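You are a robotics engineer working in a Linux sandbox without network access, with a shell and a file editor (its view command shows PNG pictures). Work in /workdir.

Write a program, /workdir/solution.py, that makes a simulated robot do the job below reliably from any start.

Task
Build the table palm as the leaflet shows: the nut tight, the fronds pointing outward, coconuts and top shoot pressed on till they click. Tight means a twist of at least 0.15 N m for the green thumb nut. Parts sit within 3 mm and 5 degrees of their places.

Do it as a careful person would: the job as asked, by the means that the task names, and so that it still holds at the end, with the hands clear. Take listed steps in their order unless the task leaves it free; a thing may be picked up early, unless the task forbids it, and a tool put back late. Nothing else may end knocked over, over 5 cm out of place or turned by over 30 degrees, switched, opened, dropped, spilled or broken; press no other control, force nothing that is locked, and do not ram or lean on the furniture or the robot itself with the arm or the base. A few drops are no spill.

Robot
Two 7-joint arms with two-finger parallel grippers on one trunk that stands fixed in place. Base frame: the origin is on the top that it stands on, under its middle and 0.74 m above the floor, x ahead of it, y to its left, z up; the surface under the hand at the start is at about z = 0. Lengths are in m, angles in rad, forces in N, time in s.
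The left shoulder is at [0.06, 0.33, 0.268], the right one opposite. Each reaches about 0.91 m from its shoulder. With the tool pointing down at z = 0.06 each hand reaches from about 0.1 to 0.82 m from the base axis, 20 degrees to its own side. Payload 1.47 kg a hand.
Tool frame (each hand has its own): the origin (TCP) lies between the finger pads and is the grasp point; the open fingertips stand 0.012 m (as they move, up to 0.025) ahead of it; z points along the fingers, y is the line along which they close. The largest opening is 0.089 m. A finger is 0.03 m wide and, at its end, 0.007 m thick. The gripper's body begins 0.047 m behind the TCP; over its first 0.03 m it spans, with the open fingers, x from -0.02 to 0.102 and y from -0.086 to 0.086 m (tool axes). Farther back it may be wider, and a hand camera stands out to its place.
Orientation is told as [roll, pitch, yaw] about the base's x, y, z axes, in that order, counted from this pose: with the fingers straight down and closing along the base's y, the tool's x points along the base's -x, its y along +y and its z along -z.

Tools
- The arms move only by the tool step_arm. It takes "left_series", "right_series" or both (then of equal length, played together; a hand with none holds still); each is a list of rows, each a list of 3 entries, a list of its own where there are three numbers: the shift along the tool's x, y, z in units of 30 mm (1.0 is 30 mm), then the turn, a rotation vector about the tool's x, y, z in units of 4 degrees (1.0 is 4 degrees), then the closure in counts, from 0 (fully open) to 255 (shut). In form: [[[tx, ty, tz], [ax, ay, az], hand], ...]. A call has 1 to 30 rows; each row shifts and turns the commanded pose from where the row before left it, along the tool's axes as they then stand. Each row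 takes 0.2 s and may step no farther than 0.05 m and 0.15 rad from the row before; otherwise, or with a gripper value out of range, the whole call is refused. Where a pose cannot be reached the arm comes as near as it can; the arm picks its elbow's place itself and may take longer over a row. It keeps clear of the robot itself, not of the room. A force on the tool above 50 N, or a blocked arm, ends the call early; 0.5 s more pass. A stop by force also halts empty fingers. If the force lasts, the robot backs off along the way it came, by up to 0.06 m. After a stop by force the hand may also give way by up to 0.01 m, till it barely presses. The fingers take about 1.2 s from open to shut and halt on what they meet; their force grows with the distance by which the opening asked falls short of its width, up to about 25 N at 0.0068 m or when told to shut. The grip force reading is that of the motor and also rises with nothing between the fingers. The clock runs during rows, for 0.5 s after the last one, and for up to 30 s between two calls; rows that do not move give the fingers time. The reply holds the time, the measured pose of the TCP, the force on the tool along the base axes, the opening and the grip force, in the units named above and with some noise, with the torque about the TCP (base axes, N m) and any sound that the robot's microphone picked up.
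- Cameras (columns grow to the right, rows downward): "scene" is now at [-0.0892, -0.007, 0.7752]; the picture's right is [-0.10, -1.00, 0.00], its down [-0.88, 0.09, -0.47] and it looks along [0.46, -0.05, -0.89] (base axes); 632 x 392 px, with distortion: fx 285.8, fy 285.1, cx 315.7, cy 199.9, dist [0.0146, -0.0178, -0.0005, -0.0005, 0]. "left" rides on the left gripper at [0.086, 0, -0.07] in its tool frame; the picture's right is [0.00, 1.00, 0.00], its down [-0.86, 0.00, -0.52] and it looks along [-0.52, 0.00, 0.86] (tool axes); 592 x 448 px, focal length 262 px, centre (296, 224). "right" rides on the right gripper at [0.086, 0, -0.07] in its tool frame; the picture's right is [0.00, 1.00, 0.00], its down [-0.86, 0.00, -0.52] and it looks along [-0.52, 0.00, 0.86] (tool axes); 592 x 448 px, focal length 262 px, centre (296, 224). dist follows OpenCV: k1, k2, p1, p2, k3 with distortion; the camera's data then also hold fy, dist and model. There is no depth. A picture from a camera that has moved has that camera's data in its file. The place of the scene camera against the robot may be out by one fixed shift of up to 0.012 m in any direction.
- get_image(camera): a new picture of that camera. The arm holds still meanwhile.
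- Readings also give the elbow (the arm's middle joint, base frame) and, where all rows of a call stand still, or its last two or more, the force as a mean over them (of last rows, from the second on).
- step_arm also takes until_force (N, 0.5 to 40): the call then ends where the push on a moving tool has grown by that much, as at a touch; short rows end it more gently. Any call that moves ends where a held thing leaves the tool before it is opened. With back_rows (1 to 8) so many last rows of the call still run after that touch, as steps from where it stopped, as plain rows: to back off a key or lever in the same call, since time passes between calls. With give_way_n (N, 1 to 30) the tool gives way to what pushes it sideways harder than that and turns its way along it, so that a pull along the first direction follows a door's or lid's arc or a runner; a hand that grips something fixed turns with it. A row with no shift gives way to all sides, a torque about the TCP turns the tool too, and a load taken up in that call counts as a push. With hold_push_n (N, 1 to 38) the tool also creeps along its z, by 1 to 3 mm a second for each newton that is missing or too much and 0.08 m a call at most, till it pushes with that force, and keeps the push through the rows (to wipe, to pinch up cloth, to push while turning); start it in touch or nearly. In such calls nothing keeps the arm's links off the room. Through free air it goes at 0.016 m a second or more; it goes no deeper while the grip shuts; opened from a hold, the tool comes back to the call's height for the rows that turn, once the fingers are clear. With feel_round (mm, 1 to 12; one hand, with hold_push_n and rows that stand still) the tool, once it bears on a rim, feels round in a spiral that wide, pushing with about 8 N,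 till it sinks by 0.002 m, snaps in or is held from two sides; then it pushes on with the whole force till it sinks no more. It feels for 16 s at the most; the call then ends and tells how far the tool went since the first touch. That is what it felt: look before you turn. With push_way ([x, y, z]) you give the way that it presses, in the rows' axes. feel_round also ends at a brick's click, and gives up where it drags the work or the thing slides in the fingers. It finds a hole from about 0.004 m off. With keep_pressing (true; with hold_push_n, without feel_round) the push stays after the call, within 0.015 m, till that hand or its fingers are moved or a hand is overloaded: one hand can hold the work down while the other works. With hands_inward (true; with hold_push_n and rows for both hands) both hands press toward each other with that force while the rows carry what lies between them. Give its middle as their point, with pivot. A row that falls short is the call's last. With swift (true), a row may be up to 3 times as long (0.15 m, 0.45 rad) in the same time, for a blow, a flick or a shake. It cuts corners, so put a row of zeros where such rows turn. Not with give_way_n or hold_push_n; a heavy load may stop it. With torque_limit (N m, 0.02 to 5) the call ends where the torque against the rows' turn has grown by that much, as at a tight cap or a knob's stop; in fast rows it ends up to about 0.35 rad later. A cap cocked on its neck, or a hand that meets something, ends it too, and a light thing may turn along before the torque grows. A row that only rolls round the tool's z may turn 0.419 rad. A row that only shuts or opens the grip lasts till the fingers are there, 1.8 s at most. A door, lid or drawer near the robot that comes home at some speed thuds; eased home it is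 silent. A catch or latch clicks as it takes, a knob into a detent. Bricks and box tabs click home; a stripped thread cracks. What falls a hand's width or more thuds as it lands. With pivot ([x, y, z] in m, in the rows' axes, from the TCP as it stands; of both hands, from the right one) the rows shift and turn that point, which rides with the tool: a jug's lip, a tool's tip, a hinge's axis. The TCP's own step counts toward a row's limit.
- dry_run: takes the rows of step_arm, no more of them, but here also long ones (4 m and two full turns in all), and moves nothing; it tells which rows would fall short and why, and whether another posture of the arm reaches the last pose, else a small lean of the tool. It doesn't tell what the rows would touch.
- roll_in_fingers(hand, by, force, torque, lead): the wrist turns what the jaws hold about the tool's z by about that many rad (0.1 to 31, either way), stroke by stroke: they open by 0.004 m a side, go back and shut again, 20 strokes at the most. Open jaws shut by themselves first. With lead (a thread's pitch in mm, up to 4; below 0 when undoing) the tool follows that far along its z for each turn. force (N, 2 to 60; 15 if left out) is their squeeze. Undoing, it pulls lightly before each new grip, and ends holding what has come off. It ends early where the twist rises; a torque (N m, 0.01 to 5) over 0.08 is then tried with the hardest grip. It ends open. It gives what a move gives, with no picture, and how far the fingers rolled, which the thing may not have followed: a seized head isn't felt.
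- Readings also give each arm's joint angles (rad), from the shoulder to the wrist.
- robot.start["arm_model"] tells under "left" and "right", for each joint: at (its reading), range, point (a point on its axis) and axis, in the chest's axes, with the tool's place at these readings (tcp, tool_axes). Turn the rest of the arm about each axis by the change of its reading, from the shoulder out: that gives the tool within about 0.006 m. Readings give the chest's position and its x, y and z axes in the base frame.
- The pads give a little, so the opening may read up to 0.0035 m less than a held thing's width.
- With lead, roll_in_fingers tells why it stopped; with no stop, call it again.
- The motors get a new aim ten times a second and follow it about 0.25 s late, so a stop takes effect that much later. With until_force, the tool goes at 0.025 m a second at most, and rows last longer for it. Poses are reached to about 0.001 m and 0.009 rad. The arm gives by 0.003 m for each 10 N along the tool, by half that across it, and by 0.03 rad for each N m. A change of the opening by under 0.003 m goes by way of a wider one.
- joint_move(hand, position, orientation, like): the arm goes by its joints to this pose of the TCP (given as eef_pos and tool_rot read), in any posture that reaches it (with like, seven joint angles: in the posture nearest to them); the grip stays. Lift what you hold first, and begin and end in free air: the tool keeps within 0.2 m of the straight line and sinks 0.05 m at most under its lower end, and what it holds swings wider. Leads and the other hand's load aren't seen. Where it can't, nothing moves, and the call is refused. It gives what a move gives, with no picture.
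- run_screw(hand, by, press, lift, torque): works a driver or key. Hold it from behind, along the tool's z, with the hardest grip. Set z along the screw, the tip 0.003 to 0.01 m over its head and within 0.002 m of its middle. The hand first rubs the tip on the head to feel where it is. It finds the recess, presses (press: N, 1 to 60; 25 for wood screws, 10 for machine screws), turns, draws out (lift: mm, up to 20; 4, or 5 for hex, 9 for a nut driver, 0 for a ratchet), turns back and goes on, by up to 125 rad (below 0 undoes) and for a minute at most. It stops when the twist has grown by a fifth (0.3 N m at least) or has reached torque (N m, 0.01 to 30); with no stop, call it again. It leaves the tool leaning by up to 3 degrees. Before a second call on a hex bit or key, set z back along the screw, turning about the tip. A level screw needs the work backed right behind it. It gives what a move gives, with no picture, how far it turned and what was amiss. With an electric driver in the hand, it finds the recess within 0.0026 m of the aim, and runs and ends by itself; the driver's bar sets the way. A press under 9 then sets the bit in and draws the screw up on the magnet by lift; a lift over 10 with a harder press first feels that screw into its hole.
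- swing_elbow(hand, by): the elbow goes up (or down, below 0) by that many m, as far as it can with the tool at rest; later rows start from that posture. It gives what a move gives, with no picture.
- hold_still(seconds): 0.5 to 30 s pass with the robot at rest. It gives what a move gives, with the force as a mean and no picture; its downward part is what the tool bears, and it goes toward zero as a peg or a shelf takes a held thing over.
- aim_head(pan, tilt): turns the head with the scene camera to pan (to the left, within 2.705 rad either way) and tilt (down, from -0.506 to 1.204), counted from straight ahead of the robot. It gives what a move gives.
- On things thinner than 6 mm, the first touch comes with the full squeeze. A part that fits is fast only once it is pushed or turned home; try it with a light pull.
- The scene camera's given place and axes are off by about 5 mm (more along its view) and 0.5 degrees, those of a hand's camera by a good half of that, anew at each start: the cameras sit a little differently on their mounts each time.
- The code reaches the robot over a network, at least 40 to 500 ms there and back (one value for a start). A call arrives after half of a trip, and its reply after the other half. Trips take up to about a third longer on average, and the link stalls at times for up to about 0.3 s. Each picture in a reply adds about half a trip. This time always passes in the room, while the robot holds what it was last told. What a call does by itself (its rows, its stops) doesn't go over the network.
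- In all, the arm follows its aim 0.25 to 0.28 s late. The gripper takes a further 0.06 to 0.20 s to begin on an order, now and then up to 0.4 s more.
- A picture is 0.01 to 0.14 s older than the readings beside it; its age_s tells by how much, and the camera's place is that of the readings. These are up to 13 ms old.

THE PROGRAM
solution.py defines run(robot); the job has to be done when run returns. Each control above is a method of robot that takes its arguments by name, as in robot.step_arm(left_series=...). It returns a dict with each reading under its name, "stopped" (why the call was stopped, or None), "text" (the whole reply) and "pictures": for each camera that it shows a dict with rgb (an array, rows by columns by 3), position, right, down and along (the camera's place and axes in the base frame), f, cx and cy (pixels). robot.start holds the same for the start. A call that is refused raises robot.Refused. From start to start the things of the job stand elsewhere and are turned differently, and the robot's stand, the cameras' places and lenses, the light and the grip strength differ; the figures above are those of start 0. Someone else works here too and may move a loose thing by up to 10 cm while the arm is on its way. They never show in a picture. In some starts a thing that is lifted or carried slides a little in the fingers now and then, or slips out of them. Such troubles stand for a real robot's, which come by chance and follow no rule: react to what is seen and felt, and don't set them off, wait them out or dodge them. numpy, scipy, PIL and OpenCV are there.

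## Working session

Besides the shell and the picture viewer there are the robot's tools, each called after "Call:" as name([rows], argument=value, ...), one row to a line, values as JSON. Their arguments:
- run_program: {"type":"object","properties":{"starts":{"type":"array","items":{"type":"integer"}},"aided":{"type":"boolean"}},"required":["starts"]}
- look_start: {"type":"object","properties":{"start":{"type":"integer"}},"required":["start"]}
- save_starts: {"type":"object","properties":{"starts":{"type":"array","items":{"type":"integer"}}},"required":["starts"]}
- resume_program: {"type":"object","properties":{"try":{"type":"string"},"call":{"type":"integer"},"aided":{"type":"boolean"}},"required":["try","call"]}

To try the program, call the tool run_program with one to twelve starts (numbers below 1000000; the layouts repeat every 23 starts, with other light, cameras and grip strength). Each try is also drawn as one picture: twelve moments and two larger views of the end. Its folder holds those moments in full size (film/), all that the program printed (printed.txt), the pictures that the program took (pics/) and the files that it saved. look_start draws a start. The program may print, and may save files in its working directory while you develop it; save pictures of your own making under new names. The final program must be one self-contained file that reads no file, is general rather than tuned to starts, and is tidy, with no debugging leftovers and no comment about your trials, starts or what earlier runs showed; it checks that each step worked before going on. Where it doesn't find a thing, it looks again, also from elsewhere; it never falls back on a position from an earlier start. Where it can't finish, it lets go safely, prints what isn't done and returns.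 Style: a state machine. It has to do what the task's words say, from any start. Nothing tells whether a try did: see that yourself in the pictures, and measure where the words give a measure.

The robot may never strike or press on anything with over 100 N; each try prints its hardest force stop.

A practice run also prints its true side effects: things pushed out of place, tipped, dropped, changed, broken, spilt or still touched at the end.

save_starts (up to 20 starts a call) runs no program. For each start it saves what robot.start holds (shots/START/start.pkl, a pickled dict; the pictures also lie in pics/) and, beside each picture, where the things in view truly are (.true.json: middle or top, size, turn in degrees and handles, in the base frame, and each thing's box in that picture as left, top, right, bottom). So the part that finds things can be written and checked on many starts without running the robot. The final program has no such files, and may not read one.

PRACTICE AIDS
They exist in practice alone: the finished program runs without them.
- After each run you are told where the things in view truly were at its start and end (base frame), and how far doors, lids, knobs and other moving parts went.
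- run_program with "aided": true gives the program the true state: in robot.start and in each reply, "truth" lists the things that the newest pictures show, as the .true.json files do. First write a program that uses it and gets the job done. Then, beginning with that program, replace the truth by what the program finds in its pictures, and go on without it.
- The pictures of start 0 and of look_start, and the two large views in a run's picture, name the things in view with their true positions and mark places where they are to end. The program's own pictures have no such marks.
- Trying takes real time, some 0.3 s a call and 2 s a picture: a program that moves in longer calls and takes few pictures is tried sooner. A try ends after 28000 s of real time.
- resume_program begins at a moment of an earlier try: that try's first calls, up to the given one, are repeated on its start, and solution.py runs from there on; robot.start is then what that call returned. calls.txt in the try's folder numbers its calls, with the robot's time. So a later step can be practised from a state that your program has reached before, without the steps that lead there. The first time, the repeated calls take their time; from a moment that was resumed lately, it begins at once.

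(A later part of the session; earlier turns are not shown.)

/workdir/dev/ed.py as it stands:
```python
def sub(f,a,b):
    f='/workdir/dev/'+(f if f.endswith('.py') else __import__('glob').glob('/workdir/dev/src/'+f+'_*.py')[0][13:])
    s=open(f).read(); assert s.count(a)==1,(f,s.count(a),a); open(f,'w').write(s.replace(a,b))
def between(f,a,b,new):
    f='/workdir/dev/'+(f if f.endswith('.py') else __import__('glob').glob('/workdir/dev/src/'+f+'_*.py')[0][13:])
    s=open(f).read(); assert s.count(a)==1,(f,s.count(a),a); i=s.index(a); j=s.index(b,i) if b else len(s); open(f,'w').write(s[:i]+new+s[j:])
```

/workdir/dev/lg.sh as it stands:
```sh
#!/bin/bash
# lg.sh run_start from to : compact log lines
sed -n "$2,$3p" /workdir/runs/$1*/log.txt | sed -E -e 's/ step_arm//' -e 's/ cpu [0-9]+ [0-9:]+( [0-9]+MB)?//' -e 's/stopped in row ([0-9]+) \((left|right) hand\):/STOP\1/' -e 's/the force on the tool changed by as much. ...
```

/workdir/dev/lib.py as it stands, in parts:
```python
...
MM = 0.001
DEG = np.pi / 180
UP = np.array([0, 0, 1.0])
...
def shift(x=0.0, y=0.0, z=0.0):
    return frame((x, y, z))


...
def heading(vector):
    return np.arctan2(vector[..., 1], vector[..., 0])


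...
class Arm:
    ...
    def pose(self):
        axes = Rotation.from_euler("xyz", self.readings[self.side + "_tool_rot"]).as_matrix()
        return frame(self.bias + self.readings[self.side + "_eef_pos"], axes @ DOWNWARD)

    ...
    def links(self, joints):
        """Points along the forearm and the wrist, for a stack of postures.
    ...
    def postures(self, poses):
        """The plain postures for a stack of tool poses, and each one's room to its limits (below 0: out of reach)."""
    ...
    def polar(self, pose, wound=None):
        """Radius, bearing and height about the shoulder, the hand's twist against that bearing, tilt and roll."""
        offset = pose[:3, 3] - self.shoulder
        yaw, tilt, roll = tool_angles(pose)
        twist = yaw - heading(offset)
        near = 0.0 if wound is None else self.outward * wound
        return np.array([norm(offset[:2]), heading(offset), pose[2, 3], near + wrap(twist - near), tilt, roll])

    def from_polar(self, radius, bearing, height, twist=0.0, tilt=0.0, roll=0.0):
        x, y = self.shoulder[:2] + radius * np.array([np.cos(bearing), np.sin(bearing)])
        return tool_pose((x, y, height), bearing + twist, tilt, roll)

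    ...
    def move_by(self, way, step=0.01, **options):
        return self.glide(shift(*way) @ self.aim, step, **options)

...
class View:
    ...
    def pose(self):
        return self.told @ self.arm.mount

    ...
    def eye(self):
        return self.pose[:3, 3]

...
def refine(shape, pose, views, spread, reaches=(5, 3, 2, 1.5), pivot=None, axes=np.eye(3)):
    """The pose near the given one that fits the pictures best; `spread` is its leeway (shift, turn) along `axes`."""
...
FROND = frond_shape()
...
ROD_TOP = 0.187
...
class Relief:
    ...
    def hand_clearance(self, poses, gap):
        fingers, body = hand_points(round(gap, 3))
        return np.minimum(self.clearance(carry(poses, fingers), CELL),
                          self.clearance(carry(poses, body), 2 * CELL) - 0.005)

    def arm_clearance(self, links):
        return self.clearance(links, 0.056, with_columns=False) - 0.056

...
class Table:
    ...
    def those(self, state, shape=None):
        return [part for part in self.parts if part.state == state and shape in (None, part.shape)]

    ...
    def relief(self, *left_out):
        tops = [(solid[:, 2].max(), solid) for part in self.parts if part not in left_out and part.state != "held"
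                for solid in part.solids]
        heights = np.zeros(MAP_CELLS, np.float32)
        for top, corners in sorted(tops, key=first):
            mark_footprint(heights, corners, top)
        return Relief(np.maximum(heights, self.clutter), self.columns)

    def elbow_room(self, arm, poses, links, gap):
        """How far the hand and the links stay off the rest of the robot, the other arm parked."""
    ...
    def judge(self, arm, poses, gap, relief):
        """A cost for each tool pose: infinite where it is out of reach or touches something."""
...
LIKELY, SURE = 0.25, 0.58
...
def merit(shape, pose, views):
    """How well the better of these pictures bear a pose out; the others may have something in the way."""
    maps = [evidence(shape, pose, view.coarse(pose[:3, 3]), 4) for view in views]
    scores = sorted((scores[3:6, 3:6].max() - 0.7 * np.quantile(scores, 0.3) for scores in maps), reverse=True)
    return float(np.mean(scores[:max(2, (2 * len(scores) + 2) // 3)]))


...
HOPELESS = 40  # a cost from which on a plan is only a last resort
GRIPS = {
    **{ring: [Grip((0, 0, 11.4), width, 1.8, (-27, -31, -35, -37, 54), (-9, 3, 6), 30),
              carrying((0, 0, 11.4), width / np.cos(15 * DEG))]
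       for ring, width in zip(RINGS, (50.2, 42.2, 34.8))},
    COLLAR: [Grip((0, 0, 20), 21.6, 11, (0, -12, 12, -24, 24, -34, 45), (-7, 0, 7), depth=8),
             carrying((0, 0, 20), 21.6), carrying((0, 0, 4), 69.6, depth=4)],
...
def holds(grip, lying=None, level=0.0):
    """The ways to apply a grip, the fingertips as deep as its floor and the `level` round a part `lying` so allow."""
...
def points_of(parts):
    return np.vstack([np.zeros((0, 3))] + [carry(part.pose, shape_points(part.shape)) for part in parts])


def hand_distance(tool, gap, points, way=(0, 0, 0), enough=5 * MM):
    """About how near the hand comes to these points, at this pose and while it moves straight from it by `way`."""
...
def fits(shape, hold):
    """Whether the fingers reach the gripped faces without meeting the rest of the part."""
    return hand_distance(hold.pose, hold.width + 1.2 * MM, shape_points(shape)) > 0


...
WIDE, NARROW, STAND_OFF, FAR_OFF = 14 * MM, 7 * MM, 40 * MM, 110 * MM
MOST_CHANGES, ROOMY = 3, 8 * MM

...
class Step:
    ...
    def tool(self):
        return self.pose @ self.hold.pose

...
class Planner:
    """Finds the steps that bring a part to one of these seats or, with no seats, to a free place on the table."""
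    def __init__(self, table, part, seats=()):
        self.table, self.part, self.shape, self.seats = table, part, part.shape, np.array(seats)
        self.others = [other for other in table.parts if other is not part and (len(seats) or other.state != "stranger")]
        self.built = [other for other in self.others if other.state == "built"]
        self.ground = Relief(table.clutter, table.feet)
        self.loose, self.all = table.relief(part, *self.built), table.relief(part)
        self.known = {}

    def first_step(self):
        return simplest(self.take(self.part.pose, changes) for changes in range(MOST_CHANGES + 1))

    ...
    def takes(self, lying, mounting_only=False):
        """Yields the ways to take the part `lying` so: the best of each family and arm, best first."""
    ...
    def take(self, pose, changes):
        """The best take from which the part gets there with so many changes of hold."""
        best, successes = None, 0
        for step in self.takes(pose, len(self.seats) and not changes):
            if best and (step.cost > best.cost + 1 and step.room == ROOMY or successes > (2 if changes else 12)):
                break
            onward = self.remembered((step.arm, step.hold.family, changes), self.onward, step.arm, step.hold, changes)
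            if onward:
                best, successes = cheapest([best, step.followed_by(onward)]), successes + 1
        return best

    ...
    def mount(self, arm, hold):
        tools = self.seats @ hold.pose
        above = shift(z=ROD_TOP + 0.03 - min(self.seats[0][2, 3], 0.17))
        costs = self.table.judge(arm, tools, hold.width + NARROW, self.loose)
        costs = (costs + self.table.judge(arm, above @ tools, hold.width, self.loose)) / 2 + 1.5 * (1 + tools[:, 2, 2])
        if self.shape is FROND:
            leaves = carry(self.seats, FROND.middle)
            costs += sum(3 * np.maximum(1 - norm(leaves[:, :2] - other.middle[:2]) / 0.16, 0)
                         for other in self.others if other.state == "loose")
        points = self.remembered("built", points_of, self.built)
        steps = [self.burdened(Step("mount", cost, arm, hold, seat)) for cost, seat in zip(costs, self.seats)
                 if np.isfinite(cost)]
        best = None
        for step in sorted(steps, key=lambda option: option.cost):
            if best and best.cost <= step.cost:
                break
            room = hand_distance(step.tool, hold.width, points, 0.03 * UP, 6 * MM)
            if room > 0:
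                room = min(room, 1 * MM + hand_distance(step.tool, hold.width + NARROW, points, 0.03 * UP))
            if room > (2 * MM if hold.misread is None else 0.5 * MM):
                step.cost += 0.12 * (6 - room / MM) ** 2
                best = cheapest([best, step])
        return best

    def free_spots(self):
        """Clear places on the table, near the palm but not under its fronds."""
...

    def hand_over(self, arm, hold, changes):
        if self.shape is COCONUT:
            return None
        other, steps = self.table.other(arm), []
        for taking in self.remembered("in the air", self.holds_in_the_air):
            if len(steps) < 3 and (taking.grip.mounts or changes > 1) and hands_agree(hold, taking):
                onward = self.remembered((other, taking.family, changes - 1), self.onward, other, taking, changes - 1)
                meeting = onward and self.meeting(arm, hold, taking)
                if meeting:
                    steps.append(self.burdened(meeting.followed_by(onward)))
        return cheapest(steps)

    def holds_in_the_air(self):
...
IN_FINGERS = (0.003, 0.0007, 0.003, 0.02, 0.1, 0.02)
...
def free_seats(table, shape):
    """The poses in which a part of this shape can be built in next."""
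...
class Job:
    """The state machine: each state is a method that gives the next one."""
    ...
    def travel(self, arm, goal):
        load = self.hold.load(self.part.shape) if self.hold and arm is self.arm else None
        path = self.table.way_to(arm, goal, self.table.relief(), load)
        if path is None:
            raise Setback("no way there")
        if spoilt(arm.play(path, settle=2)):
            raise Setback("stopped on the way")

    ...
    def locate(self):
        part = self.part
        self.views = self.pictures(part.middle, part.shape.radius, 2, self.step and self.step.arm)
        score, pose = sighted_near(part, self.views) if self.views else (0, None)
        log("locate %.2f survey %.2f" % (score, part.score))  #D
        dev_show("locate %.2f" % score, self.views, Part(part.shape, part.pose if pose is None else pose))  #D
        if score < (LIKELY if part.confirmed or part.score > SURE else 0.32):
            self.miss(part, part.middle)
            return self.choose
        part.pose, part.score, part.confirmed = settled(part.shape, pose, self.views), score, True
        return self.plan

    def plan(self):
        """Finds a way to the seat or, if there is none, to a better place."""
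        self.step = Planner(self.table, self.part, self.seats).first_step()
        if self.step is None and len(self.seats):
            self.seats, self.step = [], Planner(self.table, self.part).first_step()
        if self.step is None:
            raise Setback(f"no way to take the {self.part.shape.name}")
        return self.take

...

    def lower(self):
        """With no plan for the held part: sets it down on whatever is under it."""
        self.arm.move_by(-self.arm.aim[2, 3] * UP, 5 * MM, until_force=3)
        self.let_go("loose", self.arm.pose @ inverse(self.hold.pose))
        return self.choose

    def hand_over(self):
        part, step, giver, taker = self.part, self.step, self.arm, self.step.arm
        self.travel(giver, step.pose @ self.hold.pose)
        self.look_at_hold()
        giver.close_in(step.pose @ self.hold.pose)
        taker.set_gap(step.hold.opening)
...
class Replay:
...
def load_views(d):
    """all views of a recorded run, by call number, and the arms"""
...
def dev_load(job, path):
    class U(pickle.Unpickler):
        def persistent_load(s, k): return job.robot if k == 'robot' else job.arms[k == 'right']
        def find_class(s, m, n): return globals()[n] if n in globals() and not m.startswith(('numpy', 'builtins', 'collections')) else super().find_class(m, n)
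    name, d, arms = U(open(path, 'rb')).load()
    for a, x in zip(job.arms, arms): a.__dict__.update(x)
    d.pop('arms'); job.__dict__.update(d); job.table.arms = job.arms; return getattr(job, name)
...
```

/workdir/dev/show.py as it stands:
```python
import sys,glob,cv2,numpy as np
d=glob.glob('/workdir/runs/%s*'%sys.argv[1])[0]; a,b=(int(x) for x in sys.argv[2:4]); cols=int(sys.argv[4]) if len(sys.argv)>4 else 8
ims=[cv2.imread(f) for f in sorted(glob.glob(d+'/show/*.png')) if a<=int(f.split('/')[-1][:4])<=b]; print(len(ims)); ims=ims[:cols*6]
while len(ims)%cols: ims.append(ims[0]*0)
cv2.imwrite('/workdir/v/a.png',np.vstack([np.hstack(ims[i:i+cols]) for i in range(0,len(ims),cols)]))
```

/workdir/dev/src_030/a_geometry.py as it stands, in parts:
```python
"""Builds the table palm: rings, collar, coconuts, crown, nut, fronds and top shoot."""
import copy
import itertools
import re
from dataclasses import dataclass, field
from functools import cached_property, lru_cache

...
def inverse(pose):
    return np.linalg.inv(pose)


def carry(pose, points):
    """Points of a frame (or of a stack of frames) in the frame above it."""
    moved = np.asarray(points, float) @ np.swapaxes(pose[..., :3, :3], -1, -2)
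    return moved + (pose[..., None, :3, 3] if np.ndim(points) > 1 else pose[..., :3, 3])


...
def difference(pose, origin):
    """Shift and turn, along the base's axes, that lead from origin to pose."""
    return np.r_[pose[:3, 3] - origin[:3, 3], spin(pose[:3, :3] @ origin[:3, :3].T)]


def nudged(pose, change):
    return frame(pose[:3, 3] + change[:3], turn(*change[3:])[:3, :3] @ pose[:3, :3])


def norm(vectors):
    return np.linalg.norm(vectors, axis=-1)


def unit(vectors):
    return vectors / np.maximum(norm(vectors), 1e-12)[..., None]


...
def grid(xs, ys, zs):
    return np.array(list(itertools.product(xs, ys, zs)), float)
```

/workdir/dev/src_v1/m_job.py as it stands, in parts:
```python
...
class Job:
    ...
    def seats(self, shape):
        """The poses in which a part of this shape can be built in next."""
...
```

```bash
cd /workdir/dev; for d in ../runs/030_*; do echo $d $(grep -a "^==" $d/log.txt | tail -1); done; grep -a "^==\|TROUBLE\|^step\|^found\|^locate\|leant\|in hand" ../runs/030_start237/log.txt | cut -c1-130 | awk '/call [0-9]+/{match($0,/call [0-9]+/); n=substr($0,RSTART+5,RLENGTH-5)+0} n>640' | grep -av "in hand" | head -120; ps aux --sort=-%cpu | head -4 | cut -c1-150
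```

```text
../runs/030_start222 == finish top shoot call 739 cpu 308 00:59:32 111MB
../runs/030_start230 == finish top shoot call 1024 cpu 182 00:59:45 106MB
../runs/030_start233 == finish top shoot call 964 cpu 196 00:59:21 106MB
../runs/030_start236 == finish top shoot call 954 cpu 197 01:04:43 108MB
../runs/030_start237 == finish frond call 1654 cpu 12257 05:01:56 107MB
../runs/030_start239 == finish large ring call 363 cpu 275 00:48:29 111MB
../runs/030_start240 == finish top shoot call 902 cpu 189 00:56:56 107MB
../runs/030_start243 == finish top shoot call 811 cpu 166 00:54:32 107MB
../runs/030_start244 == finish top shoot call 785 cpu 132 00:56:59 105MB
../runs/030_start249 == finish top shoot call 829 cpu 157 00:58:09 108MB
../runs/030_start251 == finish top shoot call 989 cpu 200 01:01:42 106MB
../runs/030_start252 == finish top shoot call 1001 cpu 203 01:03:45 111MB
== plan frond  call 649 cpu 125 00:52:16 108MB
== take frond  call 649 cpu 125 00:52:17 108MB
step take:l 2.5 a-32/10 > mount:l 1.9 a-32/10 open 20 at [410. 135.   6.] tool [-90. -30.  -1.] out [-0.0007  0.      0.04  ]
== lift frond  call 658 cpu 126 00:52:30 108MB
== proceed frond  call 661 cpu 126 00:52:39 108MB
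step mount:l 1.3 a-32/10 open 20 at [312. -50. 152.] tool [-76. -32.  -0.] out None
== bring frond  call 661 cpu 126 00:52:39 108MB
== enter frond  call 666 cpu 126 00:52:48 108MB
== seat frond  call 668 cpu 126 00:52:57 108MB
== check frond  call 672 cpu 126 00:53:06 108MB
== choose frond  call 673 cpu 126 00:53:07 108MB
== locate frond  call 673 cpu 133 00:53:14 108MB
locate 0.55 survey 0.44
== plan frond  call 683 cpu 135 00:53:33 111MB
== take frond  call 683 cpu 139 00:53:41 111MB
step take:r 9.5 c0/9 > hand over:l 8.4 d-180/0 > hand over:r 5.8 a-32/10 > mount:r 3.4 a-32/10 open 20 at [261. 135.   5.] tool [9
== lift frond  call 692 cpu 139 00:53:55 111MB
== proceed frond  call 695 cpu 139 00:54:01 111MB
step hand over:l 8.4 d-180/0 > hand over:r 5.8 a-32/10 > mount:r 3.4 a-32/10 open 22 at [449.  -9. 343.] tool [-35.   4.  45.] out
== hand_over frond  call 695 cpu 142 00:54:04 111MB
== proceed frond  call 719 cpu 142 00:54:50 111MB
step hand over:r 5.8 a-32/10 > mount:r 3.4 a-32/10 open 20 at [452.  -3. 363.] tool [  0.  -0. -45.] out [-0.     -0.0283  0.0283]
== hand_over frond  call 719 cpu 143 00:54:52 111MB
== proceed frond  call 742 cpu 144 00:55:29 110MB
step mount:r 3.5 a-32/10 open 20 at [ 327. -110.  152.] tool [104. -32.   0.] out None
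== bring frond  call 742 cpu 144 00:55:29 110MB
== enter frond  call 747 cpu 144 00:55:40 110MB
== seat frond  call 749 cpu 144 00:55:50 110MB
== check frond  call 753 cpu 144 00:55:58 110MB
== choose frond  call 754 cpu 144 00:55:59 110MB
== locate frond  call 754 cpu 206 00:57:27 111MB
locate 0.60 survey 0.60
== plan frond  call 761 cpu 208 00:57:58 108MB
== take frond  call 761 cpu 219 00:58:09 108MB
step take:r 43.1 b0/0 > mount:r 3.0 b0/0 open 23 at [359. 347.  -1.] tool [89. 11. -0.] out [ 0.0002 -0.      0.04  ]
== lift frond  call 771 cpu 219 00:58:30 108MB
== proceed frond  call 774 cpu 219 00:58:36 108MB
step mount:r 3.0 b0/0 open 23 at [349. -89. 152.] tool [164.  -0.  -0.] out None
== bring frond  call 774 cpu 219 00:58:36 108MB
== enter frond  call 779 cpu 220 00:58:45 108MB
== seat frond  call 781 cpu 220 00:58:53 108MB
== check frond  call 785 cpu 220 00:59:02 108MB
== choose frond  call 786 cpu 220 00:59:03 108MB
== locate frond  call 786 cpu 399 01:02:07 109MB
locate 0.49 survey 0.43
== plan frond  call 792 cpu 401 01:02:43 109MB
== take frond  call 792 cpu 581 01:05:43 109MB
step take:l 2.5 a-32/10 > put down:l 2.0 a-32/10 open 20 at [211. 136.   5.] tool [-90. -30.  -0.] out [-0.0003  0.      0.04  ]
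== lift frond  call 805 cpu 581 01:06:18 109MB
== proceed frond  call 812 cpu 581 01:06:42 109MB
step put down:l 2.0 a-32/10 open 20 at [ 361. -315.    1.] tool [ 40. -20.  -0.] out None
== put_down frond  call 812 cpu 581 01:06:42 109MB
== choose frond  call 821 cpu 581 01:07:02 109MB
== locate frond  call 821 cpu 790 01:10:33 109MB
locate 0.75 survey 0.49
== plan frond  call 831 cpu 792 01:11:07 109MB
== take frond  call 831 cpu 1003 01:14:41 109MB
step take:r 1.1 c-30/0 > put down:r 1.0 c-30/0 open 20 at [ 363. -315.   -0.] tool [ 40. -19.   0.] out [-0.0002  0.0002  0.04  ]
== lift frond  call 840 cpu 1003 01:15:08 109MB
== proceed frond  call 843 cpu 1004 01:15:14 109MB
step put down:r 1.0 c-30/0 open 20 at [ 373. -348.    1.] tool [ -0. -18.  -0.] out None
== put_down frond  call 843 cpu 1004 01:15:14 109MB
== choose frond  call 852 cpu 1004 01:15:27 109MB
== locate frond  call 852 cpu 1180 01:18:23 109MB
locate 0.75 survey 0.75
== plan frond  call 858 cpu 1182 01:18:46 109MB
== take frond  call 858 cpu 1339 01:21:24 109MB
step take:r 2.1 c-45/0 > put down:r 1.8 c-45/0 open 20 at [ 378. -348.   -0.] tool [ -0. -33.  -0.] out [-0.     -0.0001  0.04  ]
== lift frond  call 867 cpu 1339 01:21:50 109MB
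== proceed frond  call 870 cpu 1340 01:21:56 109MB
step put down:r 1.8 c-45/0 open 20 at [ 370. -365.    1.] tool [-20. -44.   0.] out None
== put_down frond  call 870 cpu 1340 01:21:57 109MB
== choose frond  call 879 cpu 1340 01:22:08 109MB
== locate frond  call 879 cpu 1503 01:24:52 109MB
locate 0.72 survey 0.75
== plan frond  call 885 cpu 1505 01:25:17 109MB
== take frond  call 885 cpu 1684 01:28:16 109MB
step take:r 2.6 a-32/-10 > put down:r 2.2 a-32/-10 open 20 at [ 372. -366.   -0.] tool [-20. -20.   0.] out [0.     0.0001 0.04  ]
== lift frond  call 894 cpu 1684 01:28:42 109MB
== proceed frond  call 897 cpu 1684 01:28:48 109MB
step put down:r 2.2 a-32/-10 open 20 at [ 361. -381.    1.] tool [-40. -20.  -0.] out None
== put_down frond  call 897 cpu 1684 01:28:48 109MB
== choose frond  call 906 cpu 1684 01:29:00 109MB
== locate frond  call 906 cpu 1861 01:31:57 109MB
locate 0.03 survey 0.72
== choose frond  call 912 cpu 1863 01:32:19 109MB
== seek frond  call 912 cpu 1863 01:32:19 109MB
== choose frond  call 941 cpu 1871 01:33:02 109MB
found frond 0.32 [ 275. -401.   10.] tilt 69
== locate frond  call 941 cpu 2012 01:35:26 109MB
locate 0.52 survey 0.32
== plan frond  call 947 cpu 2014 01:35:54 109MB
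== take frond  call 947 cpu 2207 01:39:07 109MB
step take:r 2.4 c165/0 > put down:r 1.0 c165/0 open 20 at [ 327. -436.   39.] tool [-28. -19. -23.] out [-0.0081 -0.0129  0.037 ]
== lift frond  call 956 cpu 2207 01:39:37 109MB
== proceed frond  call 959 cpu 2207 01:39:43 109MB
step put down:r 1.0 c165/0 open 20 at [ 369. -334.   40.] tool [  4. -20.  22.] out None
== put_down frond  call 959 cpu 2207 01:39:43 109MB
== choose frond  call 968 cpu 2207 01:39:58 109MB
== locate frond  call 968 cpu 2425 01:43:36 109MB
locate 0.72 survey 0.52
== plan frond  call 974 cpu 2428 01:44:00 108MB
== take frond  call 974 cpu 2652 01:47:45 108MB
step take:l 3.0 c-180/0 > put down:l 1.6 c-180/0 open 20 at [ 369. -333.   39.] tool [ 7. -5. 23.] out [-0.002   0.0152  0.037 ]
== lift frond  call 987 cpu 2652 01:48:20 108MB
== proceed frond  call 990 cpu 2652 01:48:27 108MB
step put down:l 1.6 c-180/0 open 20 at [409. 266.  40.] tool [ 7. -5. 22.] out None
== put_down frond  call 990 cpu 2652 01:48:27 108MB
!! TROUBLE Setback('stopped on the way')
== recover frond  call 992 cpu 2652 01:48:31 108MB
== choose frond  call 996 cpu 2652 01:48:36 108MB
== seek frond  call 996 cpu 2652 01:48:36 108MB
== choose frond  call 1030 cpu 2662 01:49:23 108MB
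found frond 0.57 [ 363. -220.   23.] tilt 155
== locate frond  call 1030 cpu 2850 01:52:31 108MB
locate 0.56 survey 0.57
== plan frond  call 1036 cpu 2852 01:52:59 114MB
== take frond  call 1036 cpu 3058 01:56:29 113MB
step take:r 3.8 f135/5 > put down:r 1.0 f135/5 open 30 at [ 416. -226.   35.] tool [-109.  -18.    8.] out [ 0.0014 -0.0166  0.047
== lift frond  call 1045 cpu 3058 01:57:10 113MB
USER       PID %CPU %MEM    VSZ   RSS TTY      STAT START   TIME COMMAND
root        51  0.6  0.0      0     0 ?        S    Dec22   6:19 [kswapd0]
root         1  0.4  0.3  67600 15280 ?        S<Ll Dec22   4:47 /process_api --firecracker-init --addr 0.0.0.0:2024 --max-ws-buffer-size 32768 --bloc
```

```bash
cd /workdir/dev; export OMP_NUM_THREADS=1 OPENBLAS_NUM_THREADS=1; free -m | head -2; cat > x13.py <<'E'
from t36 import *
d='/workdir/runs/030_start237'; rb=Replay(d); J=Job(rb); dev_load(J,d+'/ck786.pkl'); T=J.table
for a in J.arms: a.readings=[c[2] for c in rb._c[:787] if 'left_eef_pos' in c[2]][-1]
p=T.those('loose',FROND)[0]; seats=free_seats(T,FROND); print(len(seats),seats[0][:3,3],heading(seats[0][:,0])/DEG)
P=Planner(T,p,seats)
for hold in [h for g in GRIPS[FROND] if g.mounts for h in holds(g)]:
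    if not fits(FROND,hold): continue
    for arm in J.arms:
        tools=P.seats@hold.pose; above=shift(z=ROD_TOP + 0.03 - min(P.seats[0][2, 3], 0.17))
        q,room=arm.postures(tools); L=arm.links(q)
        pts=points_of(P.built)
        print(hold.family[2:],arm.side,'hand %.3f room %.2f j5 %.2f elbow %.3f/%.3f head %.3f/%.3f'%(P.loose.hand_clearance(tools,hold.width+NARROW)[0],room[0],q[0,4],T.elbow_room(arm,tools,L,.01)[0],T.elbow_room(arm,tools,L[:,:16],.01)[0],P.loose.arm_clearance(L)[0],P.loose.arm_clearance(L[:,:16])[0]),T.judge(arm,above@tools,hold.width,P.loose),'dist %.4f %.4f'%(hand_distance(tools[0],hold.width,pts,0.03*UP,6*MM),hand_distance(tools[0],hold.width+NARROW,pts,0.03*UP)))
for b in P.built: print(b.shape.name,b.pose[:3,3].round(4),round(heading(b.pose[:,0])/DEG))
E
timeout 100 python3 x13.py
```

```text
               total        used        free      shared  buff/cache   available
Mem:            3984         391        2948          13         913        3593
1 [ 0.342  -0.0591  0.1516] 43.760261828147364
(-32, 10, np.int64(0)) left hand 0.178 room 1.04 j5 0.62 elbow 0.100/0.100 head 0.315/0.354 [0.1251] dist -0.0033 -0.0026
(-32, 10, np.int64(0)) right hand 0.178 room 1.35 j5 0.00 elbow 0.100/0.100 head 0.362/0.362 [0.0001] dist -0.0033 -0.0026
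(32, -10, np.int64(0)) left hand 0.178 room 0.79 j5 -0.54 elbow 0.070/0.070 head 0.344/0.362 [0.2086] dist 0.0014 0.0025
(32, -10, np.int64(0)) right hand 0.178 room 0.19 j5 -0.00 elbow 0.100/0.100 head 0.319/0.319 [0.1211] dist 0.0014 0.0025
(32, 10, np.int64(0)) left hand 0.167 room 0.76 j5 -0.53 elbow 0.051/0.051 head 0.335/0.351 [0.2119] dist -0.0059 -0.0057
(32, 10, np.int64(0)) right hand 0.167 room 0.18 j5 -0.00 elbow 0.100/0.100 head 0.308/0.308 [0.3901] dist -0.0059 -0.0057
(-32, -10, np.int64(180)) left hand 0.167 room 1.20 j5 -0.53 elbow 0.051/0.051 head 0.335/0.351 [0.1022] dist -0.0057 -0.0056
(-32, -10, np.int64(180)) right hand 0.167 room -0.19 j5 -0.00 elbow 0.100/0.100 head 0.308/0.308 [inf] dist -0.0057 -0.0056
(-32, 10, np.int64(180)) left hand 0.178 room 1.21 j5 -0.54 elbow 0.070/0.070 head 0.344/0.362 [0.1056] dist 0.0014 0.0025
(-32, 10, np.int64(180)) right hand 0.178 room -0.19 j5 -0.00 elbow 0.100/0.100 head 0.319/0.319 [inf] dist 0.0014 0.0025
(32, -10, np.int64(180)) left hand 0.178 room 0.97 j5 0.62 elbow 0.100/0.100 head 0.315/0.354 [0.1891] dist -0.0030 -0.0020
(32, -10, np.int64(180)) right hand 0.178 room -0.19 j5 0.00 elbow 0.100/0.100 head 0.362/0.362 [inf] dist -0.0030 -0.0020
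(-10, 0, np.int64(0)) left hand 0.166 room 0.90 j5 0.21 elbow 0.100/0.100 head 0.369/0.380 [0.155] dist 0.0016 0.0026
(-10, 0, np.int64(0)) right hand 0.166 room 0.96 j5 0.00 elbow 0.100/0.100 head 0.383/0.383 [0.0001] dist 0.0016 0.0026
(0, 0, np.int64(0)) left hand 0.168 room 0.91 j5 -0.00 elbow 0.100/0.100 head 0.383/0.383 [0.1707] dist 0.0020 0.0032
(0, 0, np.int64(0)) right hand 0.168 room 0.78 j5 0.00 elbow 0.100/0.100 head 0.383/0.383 [0.0001] dist 0.0020 0.0032
(10, 0, np.int64(0)) left hand 0.166 room 0.96 j5 -0.20 elbow 0.100/0.100 head 0.373/0.383 [0.1854] dist -0.0013 0.0007
(10, 0, np.int64(0)) right hand 0.166 room 0.61 j5 -0.00 elbow 0.100/0.100 head 0.367/0.367 [0.0002] dist -0.0013 0.0007
(-10, 0, np.int64(180)) left hand 0.166 room 0.96 j5 -0.20 elbow 0.100/0.100 head 0.373/0.383 [0.1288] dist -0.0006 0.0007
(-10, 0, np.int64(180)) right hand 0.166 room -0.19 j5 -0.00 elbow 0.100/0.100 head 0.367/0.367 [inf] dist -0.0006 0.0007
(0, 0, np.int64(180)) left hand 0.168 room 0.91 j5 -0.00 elbow 0.100/0.100 head 0.383/0.383 [0.1435] dist 0.0020 0.0032
(0, 0, np.int64(180)) right hand 0.168 room -0.19 j5 0.00 elbow 0.100/0.100 head 0.383/0.383 [inf] dist 0.0020 0.0032
(10, 0, np.int64(180)) left hand 0.166 room 0.90 j5 0.21 elbow 0.100/0.100 head 0.369/0.380 [0.1592] dist 0.0016 0.0026
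(10, 0, np.int64(180)) right hand 0.166 room -0.19 j5 0.00 elbow 0.100/0.100 head 0.383/0.383 [inf] dist 0.0016 0.0026
small ring [ 0.3211 -0.0798  0.1038] 89
small ring [ 0.3211 -0.0798  0.0878] 59
medium ring [ 0.3211 -0.0798  0.0558] 14
large ring [ 0.3211 -0.0798  0.0398] 89
large ring [ 0.3211 -0.0798  0.0238] 74
collar [ 0.32   -0.0795  0.1198] 134
crown [ 0.3197 -0.0804  0.1498] 104
nut [ 0.3211 -0.0798  0.1758] 14
coconut [ 0.313  -0.1045  0.1213] -31
coconut [ 0.3019 -0.0609  0.1213] 104
frond [ 0.3489 -0.0889  0.1516] -16
frond [ 0.2977 -0.1014  0.1516] -136
frond [ 0.2905 -0.0719  0.1516] 164
coconut [ 0.3452 -0.0731  0.1213] 14
frond [ 0.3125 -0.0508  0.1516] 104
base [ 0.3211 -0.0798 -0.    ] -1
frond [ 0.3269 -0.1099  0.1516] -76
medium ring [ 0.3211 -0.0798  0.0718] -91
```

```bash
cd /workdir/dev; ./lg.sh 030_start239 137 275 170 | grep -av "sunk" | cut -c1-170 | sed -n '1,14p;70,110p'; python3 show.py 030_start239 130 310 8
```

```text
== bring large ring call 142
 #144 298.2 r n20 [0.3226 -0.0263 0.2476] F[-0.5 0.2 -0.4] M[-0.01 0.0 -0.01] g0.0476/27 
in hand 0.63/0.43/0.76 [-3.5 -0.4 -8.6 0.2 10.9 -0.9]
target 0.75/0.80 [ 0.1 0.6 -0. 0. -0. 0.6]
 #146 301.9 {uf: 5} r n8 [0.3195 -0.0292 0.2203] F[-0.5 -0.5 -0.5] M[0.0 0.02 -0.01] g0.0476/27 
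 #147 303.5 {uf: 5} r n3 [0.32 -0.0304 0.2191] F[0.0 0.3 2.7] M[0.01 -0.01 -0.03] g0.0476/27 
== enter large ring call 147
over seat [ -0.4 0.1 152.6 4.5 2.5 4.6]
 #148 305.1 {uf: 4} r n13 [0.3202 -0.0303 0.2191] F[0.1 -0.4 1.0] M[0.0 0.0 0.04] g0.0476/28 STOP3 the force on the tool changed by as muc 
 #149 307.0 {uf: 9} r n13 [0.3206 -0.0305 0.219] F[0.6 -0.6 1.0] M[-0.01 0.0 0.0] g0.0476/27 STOP5 the force on the tool changed by as muc 
 #150 308.8 r n4 [0.3214 -0.0298 0.2222] F[0.3 0.0 -1.0] M[0.0 0.0 0.01] g0.0476/27 
 #151 310.6 {uf: 4} r n15 [0.3215 -0.0296 0.2188] F[-0.2 -0.3 0.6] M[0.02 -0.01 0.02] g0.0476/28 STOP4 the force on the tool changed by as muc 
 #152 312.4 r n4 [0.3185 -0.031 0.2216] F[0.5 -0.3 -0.1] M[-0.01 0.01 0.02] g0.0476/27 
 #153 314.4 {uf: 4} r n15 [0.3189 -0.032 0.2194] F[-0.2 -0.4 0.0] M[0.0 0.01 -0.02] g0.0476/27 STOP5 the force on the tool changed by as muc 
 #201 404.6 r n4 [0.3227 -0.029 0.2229] F[0.0 -0.8 0.2] M[0.03 -0.04 0.0] g0.0476/27 
 #202 406.7 {uf: 4} r n16 [0.3227 -0.0291 0.2185] F[0.0 -0.3 0.8] M[-0.01 -0.01 0.02] g0.0476/27 STOP5 the force on the tool changed by as muc 
 #203 408.6 {uf: 9} r n13 [0.3234 -0.0292 0.2183] F[0.1 0.4 0.8] M[-0.01 -0.02 0.0] g0.0476/27 STOP5 the force on the tool changed by as muc 
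 #204 410.4 r n4 [0.3193 -0.034 0.2227] F[-0.8 0.1 0.0] M[-0.01 -0.01 0.04] g0.0476/27 
 #205 412.6 {uf: 4} r n15 [0.3195 -0.0339 0.2186] F[-0.1 -0.8 1.9] M[0.04 -0.01 -0.03] g0.0476/27 STOP6 the force on the tool changed by as muc 
 #206 414.6 {uf: 9} r n13 [0.3201 -0.0341 0.2184] F[0.4 -0.4 0.7] M[-0.01 -0.01 0.02] g0.0476/27 STOP5 the force on the tool changed by as muc 
 #207 416.4 r n4 [0.3191 -0.0272 0.2224] F[0.2 -0.1 -1.2] M[0.02 0.0 -0.03] g0.0476/26 
 #208 418.5 {uf: 4} r n15 [0.3191 -0.0273 0.2193] F[0.7 -0.9 1.0] M[0.01 -0.01 0.03] g0.0476/27 STOP6 the force on the tool changed by as muc 
 #209 420.3 r n4 [0.3154 -0.0326 0.2228] F[0.1 0.0 0.0] M[0.01 0.02 -0.02] g0.0476/27 
 #210 422.3 {uf: 4} r n15 [0.3157 -0.0323 0.2195] F[-0.9 -0.8 1.0] M[-0.03 -0.02 0.01] g0.0476/27 STOP5 the force on the tool changed by as muc 
== back_out large ring call 210
 #211 424.5 r n6 [0.3154 -0.0332 0.2441] F[-0.5 0.3 0.7] M[0.01 -0.01 0.01] g0.0476/26 
!! TROUBLE Setback('the part did not go in')
== recover large ring call 211
 #212 425.9 r n2 [0.3153 -0.0331 0.2439] F[-0.1 0.7 -0.7] M[-0.01 0.01 -0.02] g0.0476/27 
== proceed large ring call 212
== lower large ring call 212
 #213 428.3 {uf: 3} r n30 [0.3161 -0.0327 0.2192] F[-0.6 -0.3 0.3] M[-0.01 -0.05 -0.03] g0.0476/28 STOP7 the force on the tool changed by as muc 
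 #214 429.6 r n1 [0.315 -0.0327 0.2193] F[0.7 -0.5 -0.4] M[0.0 -0.02 0.0] g0.0563/0 ['heard: thud']
 #215 431.2 r n3 [0.3159 -0.0318 0.2315] F[0.6 0.1 -0.3] M[0.02 0.02 -0.02] g0.0563/0 
 #216 433.3 r n5 [0.3146 -0.0314 0.259] F[-0.7 0.6 -0.5] M[-0.03 -0.01 -0.02] g0.0563/0 
== choose large ring call 216
== locate_palm large ring call 216
 #218 436.6 r n9 [0.3646 -0.0523 0.1688] F[0.2 0.2 0.2] M[-0.02 0.01 0.01] g0.0563/0 
 #221 444.4 r n28 [0.2796 -0.0013 0.1704] F[0.5 -0.6 -0.4] M[-0.02 -0.01 -0.01] g0.0563/0 
 #224 449.3 r n13 [0.2695 -0.0379 0.1674] F[0.1 -0.2 0.6] M[0.02 -0.01 0.02] g0.0563/0 
palm 0.85 [-1.9 0.6 -0. 0. 0. 0.2]
== choose large ring call 225
== locate large ring call 225
 #227 455.4 r n11 [0.3069 0.0071 0.4028] F[-0.9 -1.0 0.1] M[0.03 -0.04 0.02] g0.0563/0 
 #228 459.5 joint_move {'hand': 'right' 'position': [0.21835480202301807 -0.7618581273958803 0.40175817868404456] 'orientation': [0.0 0.0 1.9198621771937623] 'like': [-1.
 #229 463.0 joint_move {'hand': 'left' 'position': [0.3020902486692002 -0.01237056903652827 0.39987961125884336] 'orientation': [0.0 0.0 2.3038346126325138] 'like': [0.95
 #231 466.0 l n7 [0.3022 -0.0119 0.2634] F[-0.3 0.5 -0.3] M[0.06 0.0 -0.01] g0.0570/0 
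 #234 471.9 l n18 [0.3244 0.0344 0.2001] F[0.3 0.4 -0.2] M[-0.03 -0.01 0.01] g0.0570/0 
locate 0.38 survey 1.01
== plan large ring call 235
!! TROUBLE Setback('no way to take the large ring')
== recover large ring call 235
29
```

View /workdir/v/a.png

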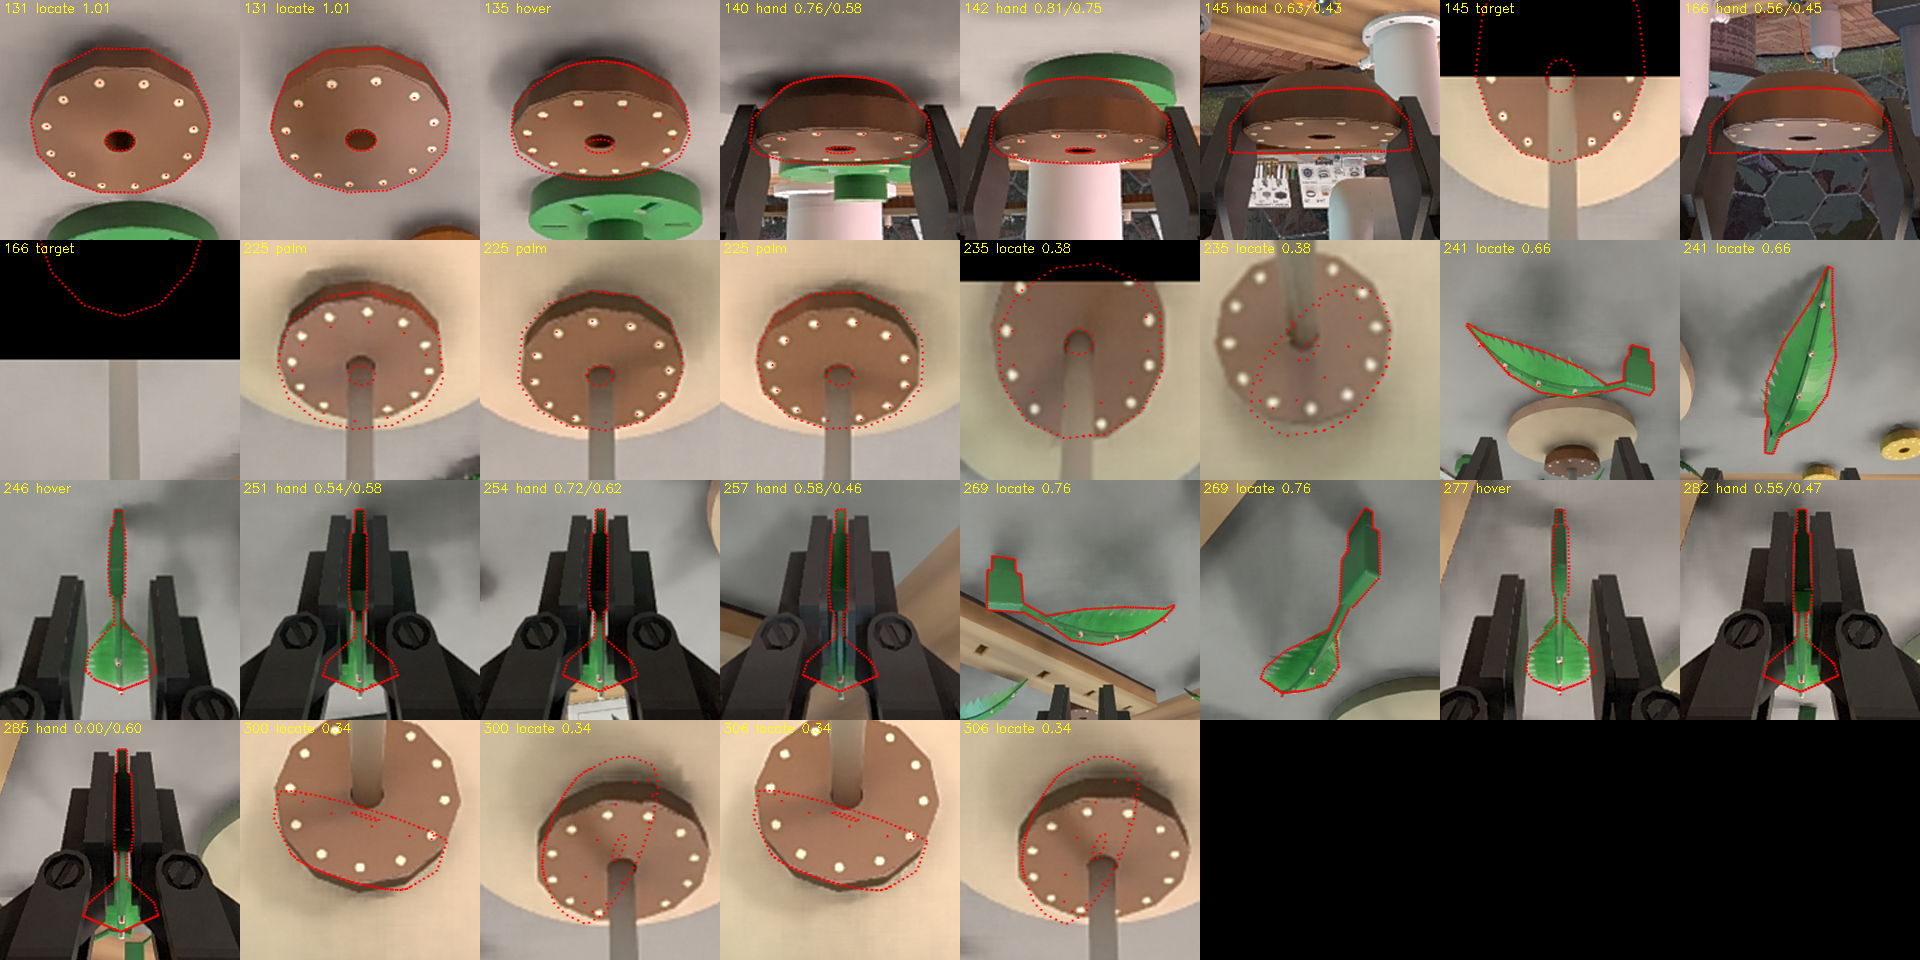

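```bash
cd /workdir/dev; export OMP_NUM_THREADS=1 OPENBLAS_NUM_THREADS=1; head -16 src/a_geometry.py; cat > e34.py <<'E'
from ed import *
sub('j','''            if room > (2 * MM if hold.misread is None else 0.5 * MM):
                step.cost += 0.12 * (6 - room / MM) ** 2
''','''            if room > (0.5 * MM if hold.misread is None else 0):
                step.cost += 0.12 * (6 - room / MM) ** 2 + 4 * max(2 - room / MM, 0)
''')
sub('j','MOST_CHANGES, ROOMY = 3, 8 * MM','MOST_CHANGES, ROOMY, THINKING_TIME = 3, 8 * MM, 20')
sub('j','''        self.known = {}

    def first_step(self):
''','''        self.known, self.deadline = {}, time.process_time() + THINKING_TIME

    def first_step(self):
''')
sub('j','''        for step in self.takes(pose, len(self.seats) and not changes):
''','''        for step in self.takes(pose, len(self.seats) and not changes):
            if changes and time.process_time() > self.deadline:
                break
''')
sub('j','''    def hand_over(self, arm, hold, changes):
''','''    def seats_in_reach(self):
        return any(self.mount(arm, hold) for hold in self.holds_in_the_air() if hold.grip.mounts for arm in self.table.arms)

    def hand_over(self, arm, hold, changes):
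''')
sub('m','''        self.step = Planner(self.table, self.part, self.seats).first_step()
        if self.step is None and len(self.seats):
''','''        planner = Planner(self.table, self.part, self.seats)
        self.step = planner.first_step()
        if self.step is None and len(self.seats):
            self.palm = self.palm if planner.seats_in_reach() else "unsure"
''')
sub('m','''        if score < (LIKELY if part.confirmed or part.score > SURE else 0.32):
''','''        least = LIKELY if part.confirmed or part.score > SURE else 0.32
        if pose is not None and any(norm(carry(pose, part.shape.middle) - twin.middle) < part.shape.radius
                                    for twin in self.table.those("built", part.shape)):
            least = SURE
        if score < least:
''')
between('m','    def lower(self):','        self.arm.move_by(-self.arm.aim[2, 3]','''    def lower(self):
        """With no plan for the held part: sets it down as it hangs, on a free place if the arm gets to one."""
        arm = self.arm
        leaning = arm.polar(arm.aim)[4:]
        spots = [arm.polar(shift(*spot, 0.12)) for spot in Planner(self.table, self.part).free_spots()]
        goals = np.array([arm.aim] + [arm.from_polar(*spot[:3], twist, *leaning) for spot in spots for twist in (0, -2, 2)])
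        costs = np.r_[HOPELESS, self.table.judge(arm, shift(z=-0.06) @ goals[1:], arm.gap, self.table.relief())]
        if costs.argmin():
            with contextlib.suppress(Setback):
                self.travel(arm, goals[costs.argmin()])
''')
sub('a','import copy\n','import contextlib\nimport copy\n')
sub('a','import re\n','import re\nimport time\n')
E
python3 e34.py; ./mk.sh; cat > x14.py <<'E'
from t36 import *
d='/workdir/runs/030_start239'; rb=Replay(d); J=Job(rb); dev_load(J,d+'/ck142.pkl')
arms,V=load_views(d)
for k in (145,166):
    view=V[k]; view.arm=J.arms[1]; hold=J.hold; shape=J.part.shape
    known = view.tool @ inverse(hold.pose) @ shift(*hold.centre)
    sight, across = unit(known[:3, 3] - view.eye), view.tool[:3, 1]
    axes = np.c_[np.cross(across, sight), across, sight]; to_base = np.kron(np.eye(2), axes)
    moved=lambda c: nudged(known, to_base @ c) @ shift(*-hold.centre)
    R=[]; t=time.time()
    for x,z,tl in grid((-8,-4,0,4,8),(-6,0,6,12),(-12,0,12)):
        pose = refine(shape, moved(hold.misread+np.array([x*MM,0,z*MM,0,tl*DEG,0])), [view], IN_FINGERS, pivot=hold.centre, axes=axes)
        R.append((round(merit(shape,pose,[view]),2),(x,z,tl),(difference(pose @ shift(*hold.centre), known) @ to_base*np.repeat([1000,1/DEG],3)).round(1)))
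    print(k,hold.merit,hold.misread,time.time()-t)
    for r in sorted(R,key=lambda r:-r[0])[:12]: print(r[0],np.array(r[1]),r[2])
E
timeout 100 python3 x14.py
```

```text
"""Builds the table palm: rings, collar, coconuts, crown, nut, fronds and top shoot."""
import copy
import itertools
import re
from dataclasses import dataclass, field
from functools import cached_property, lru_cache

import cv2
import numpy as np
from scipy import ndimage
from scipy.spatial import ConvexHull
from scipy.spatial.transform import Rotation

MM = 0.001
DEG = np.pi / 180
UP = np.array([0, 0, 1.0])
145 0.7595077058195827 [ 0.     -0.     -0.0013 -0.0021 -0.0271  0.0008] 0.7115740776062012
0.63 [-4. -6. 12.] [-3.5 -0.4 -9.9  0.   9.4 -0.9]
0.51 [-8. -6. 12.] [-10.   -0.1  -6.7  -0.2   7.9   0.7]
0.51 [-4.  0. 12.] [-2.3 -0.2 -5.8 -0.1 12.4  0.4]
0.51 [ 0. -6.  0.] [-0.   0.  -7.  -0.  -2.7 -0.1]
0.46 [ 4. 12. 12.] [ 5.4  0.2 15.5 -0.1 11.   0. ]
0.46 [ 8. 12. 12.] [ 6.8  0.   9.  -0.1  9.9  0.3]
0.45 [ 4.  0. 12.] [ 5.4 -0.4  0.1 -0.4 14.2  0.7]
0.44 [ 4.  6. 12.] [ 5.4  0.5  6.3 -0.1 11.3 -0.2]
0.43 [0. 6. 0.] [ 0.  -0.1 -0.3 -0.8 -0.4 -0.1]
0.43 [ 0. 12.  0.] [ 0.4  0.5  4.1 -0.2 -2.3 -0.3]
0.42 [-4.  6.  0.] [-4.6  0.   2.7 -0.2 -0.1  0.1]
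0.41 [0. 0. 0.] [-0.  -0.1 -0.7 -0.8 -0.3 -0. ]
166 0.7595077058195827 [ 0.     -0.     -0.0013 -0.0021 -0.0271  0.0008] 0.7013897895812988
1.03 [0. 0. 0.] [-0.   0.1 -0.5 -0.7 -0.  -0.1]
1.03 [ 0. 12.  0.] [ 0.1  0.1  1.5 -0.6 -0.9 -0. ]
1.02 [0. 6. 0.] [-0.   0.2 -0.2 -0.7 -0.2 -0.1]
0.78 [ 0. -6.  0.] [ 0.1 -0.2 -4.9 -0.2  0.5 -0. ]
0.75 [ 4. 12. 12.] [ 5.2  0.1 14.4 -0.1 11.8  0.3]
0.68 [-4.  6. 12.] [-1.  -0.2  2.2 -0.3 14.7  0. ]
0.65 [-4.  0. 12.] [-2.4 -0.  -2.8 -0.1 10.6 -0. ]
0.61 [ 4.  6. 12.] [ 5.1  0.1  9.1 -0.2 13.7 -0. ]
0.53 [-4. 12. 12.] [-0.9  0.2 10.8 -0.1 16.5  0.1]
0.45 [-8. 12. 12.] [-8.3  0.1 11.  -0.1 12.5  0.3]
0.44 [-4. -6. 12.] [-3.2 -0.1 -8.9 -0.1 10.   0. ]
0.41 [ -4.  -6. -12.] [ -3.4   0.1 -11.6  -0.1  -8.9   0.3]
```

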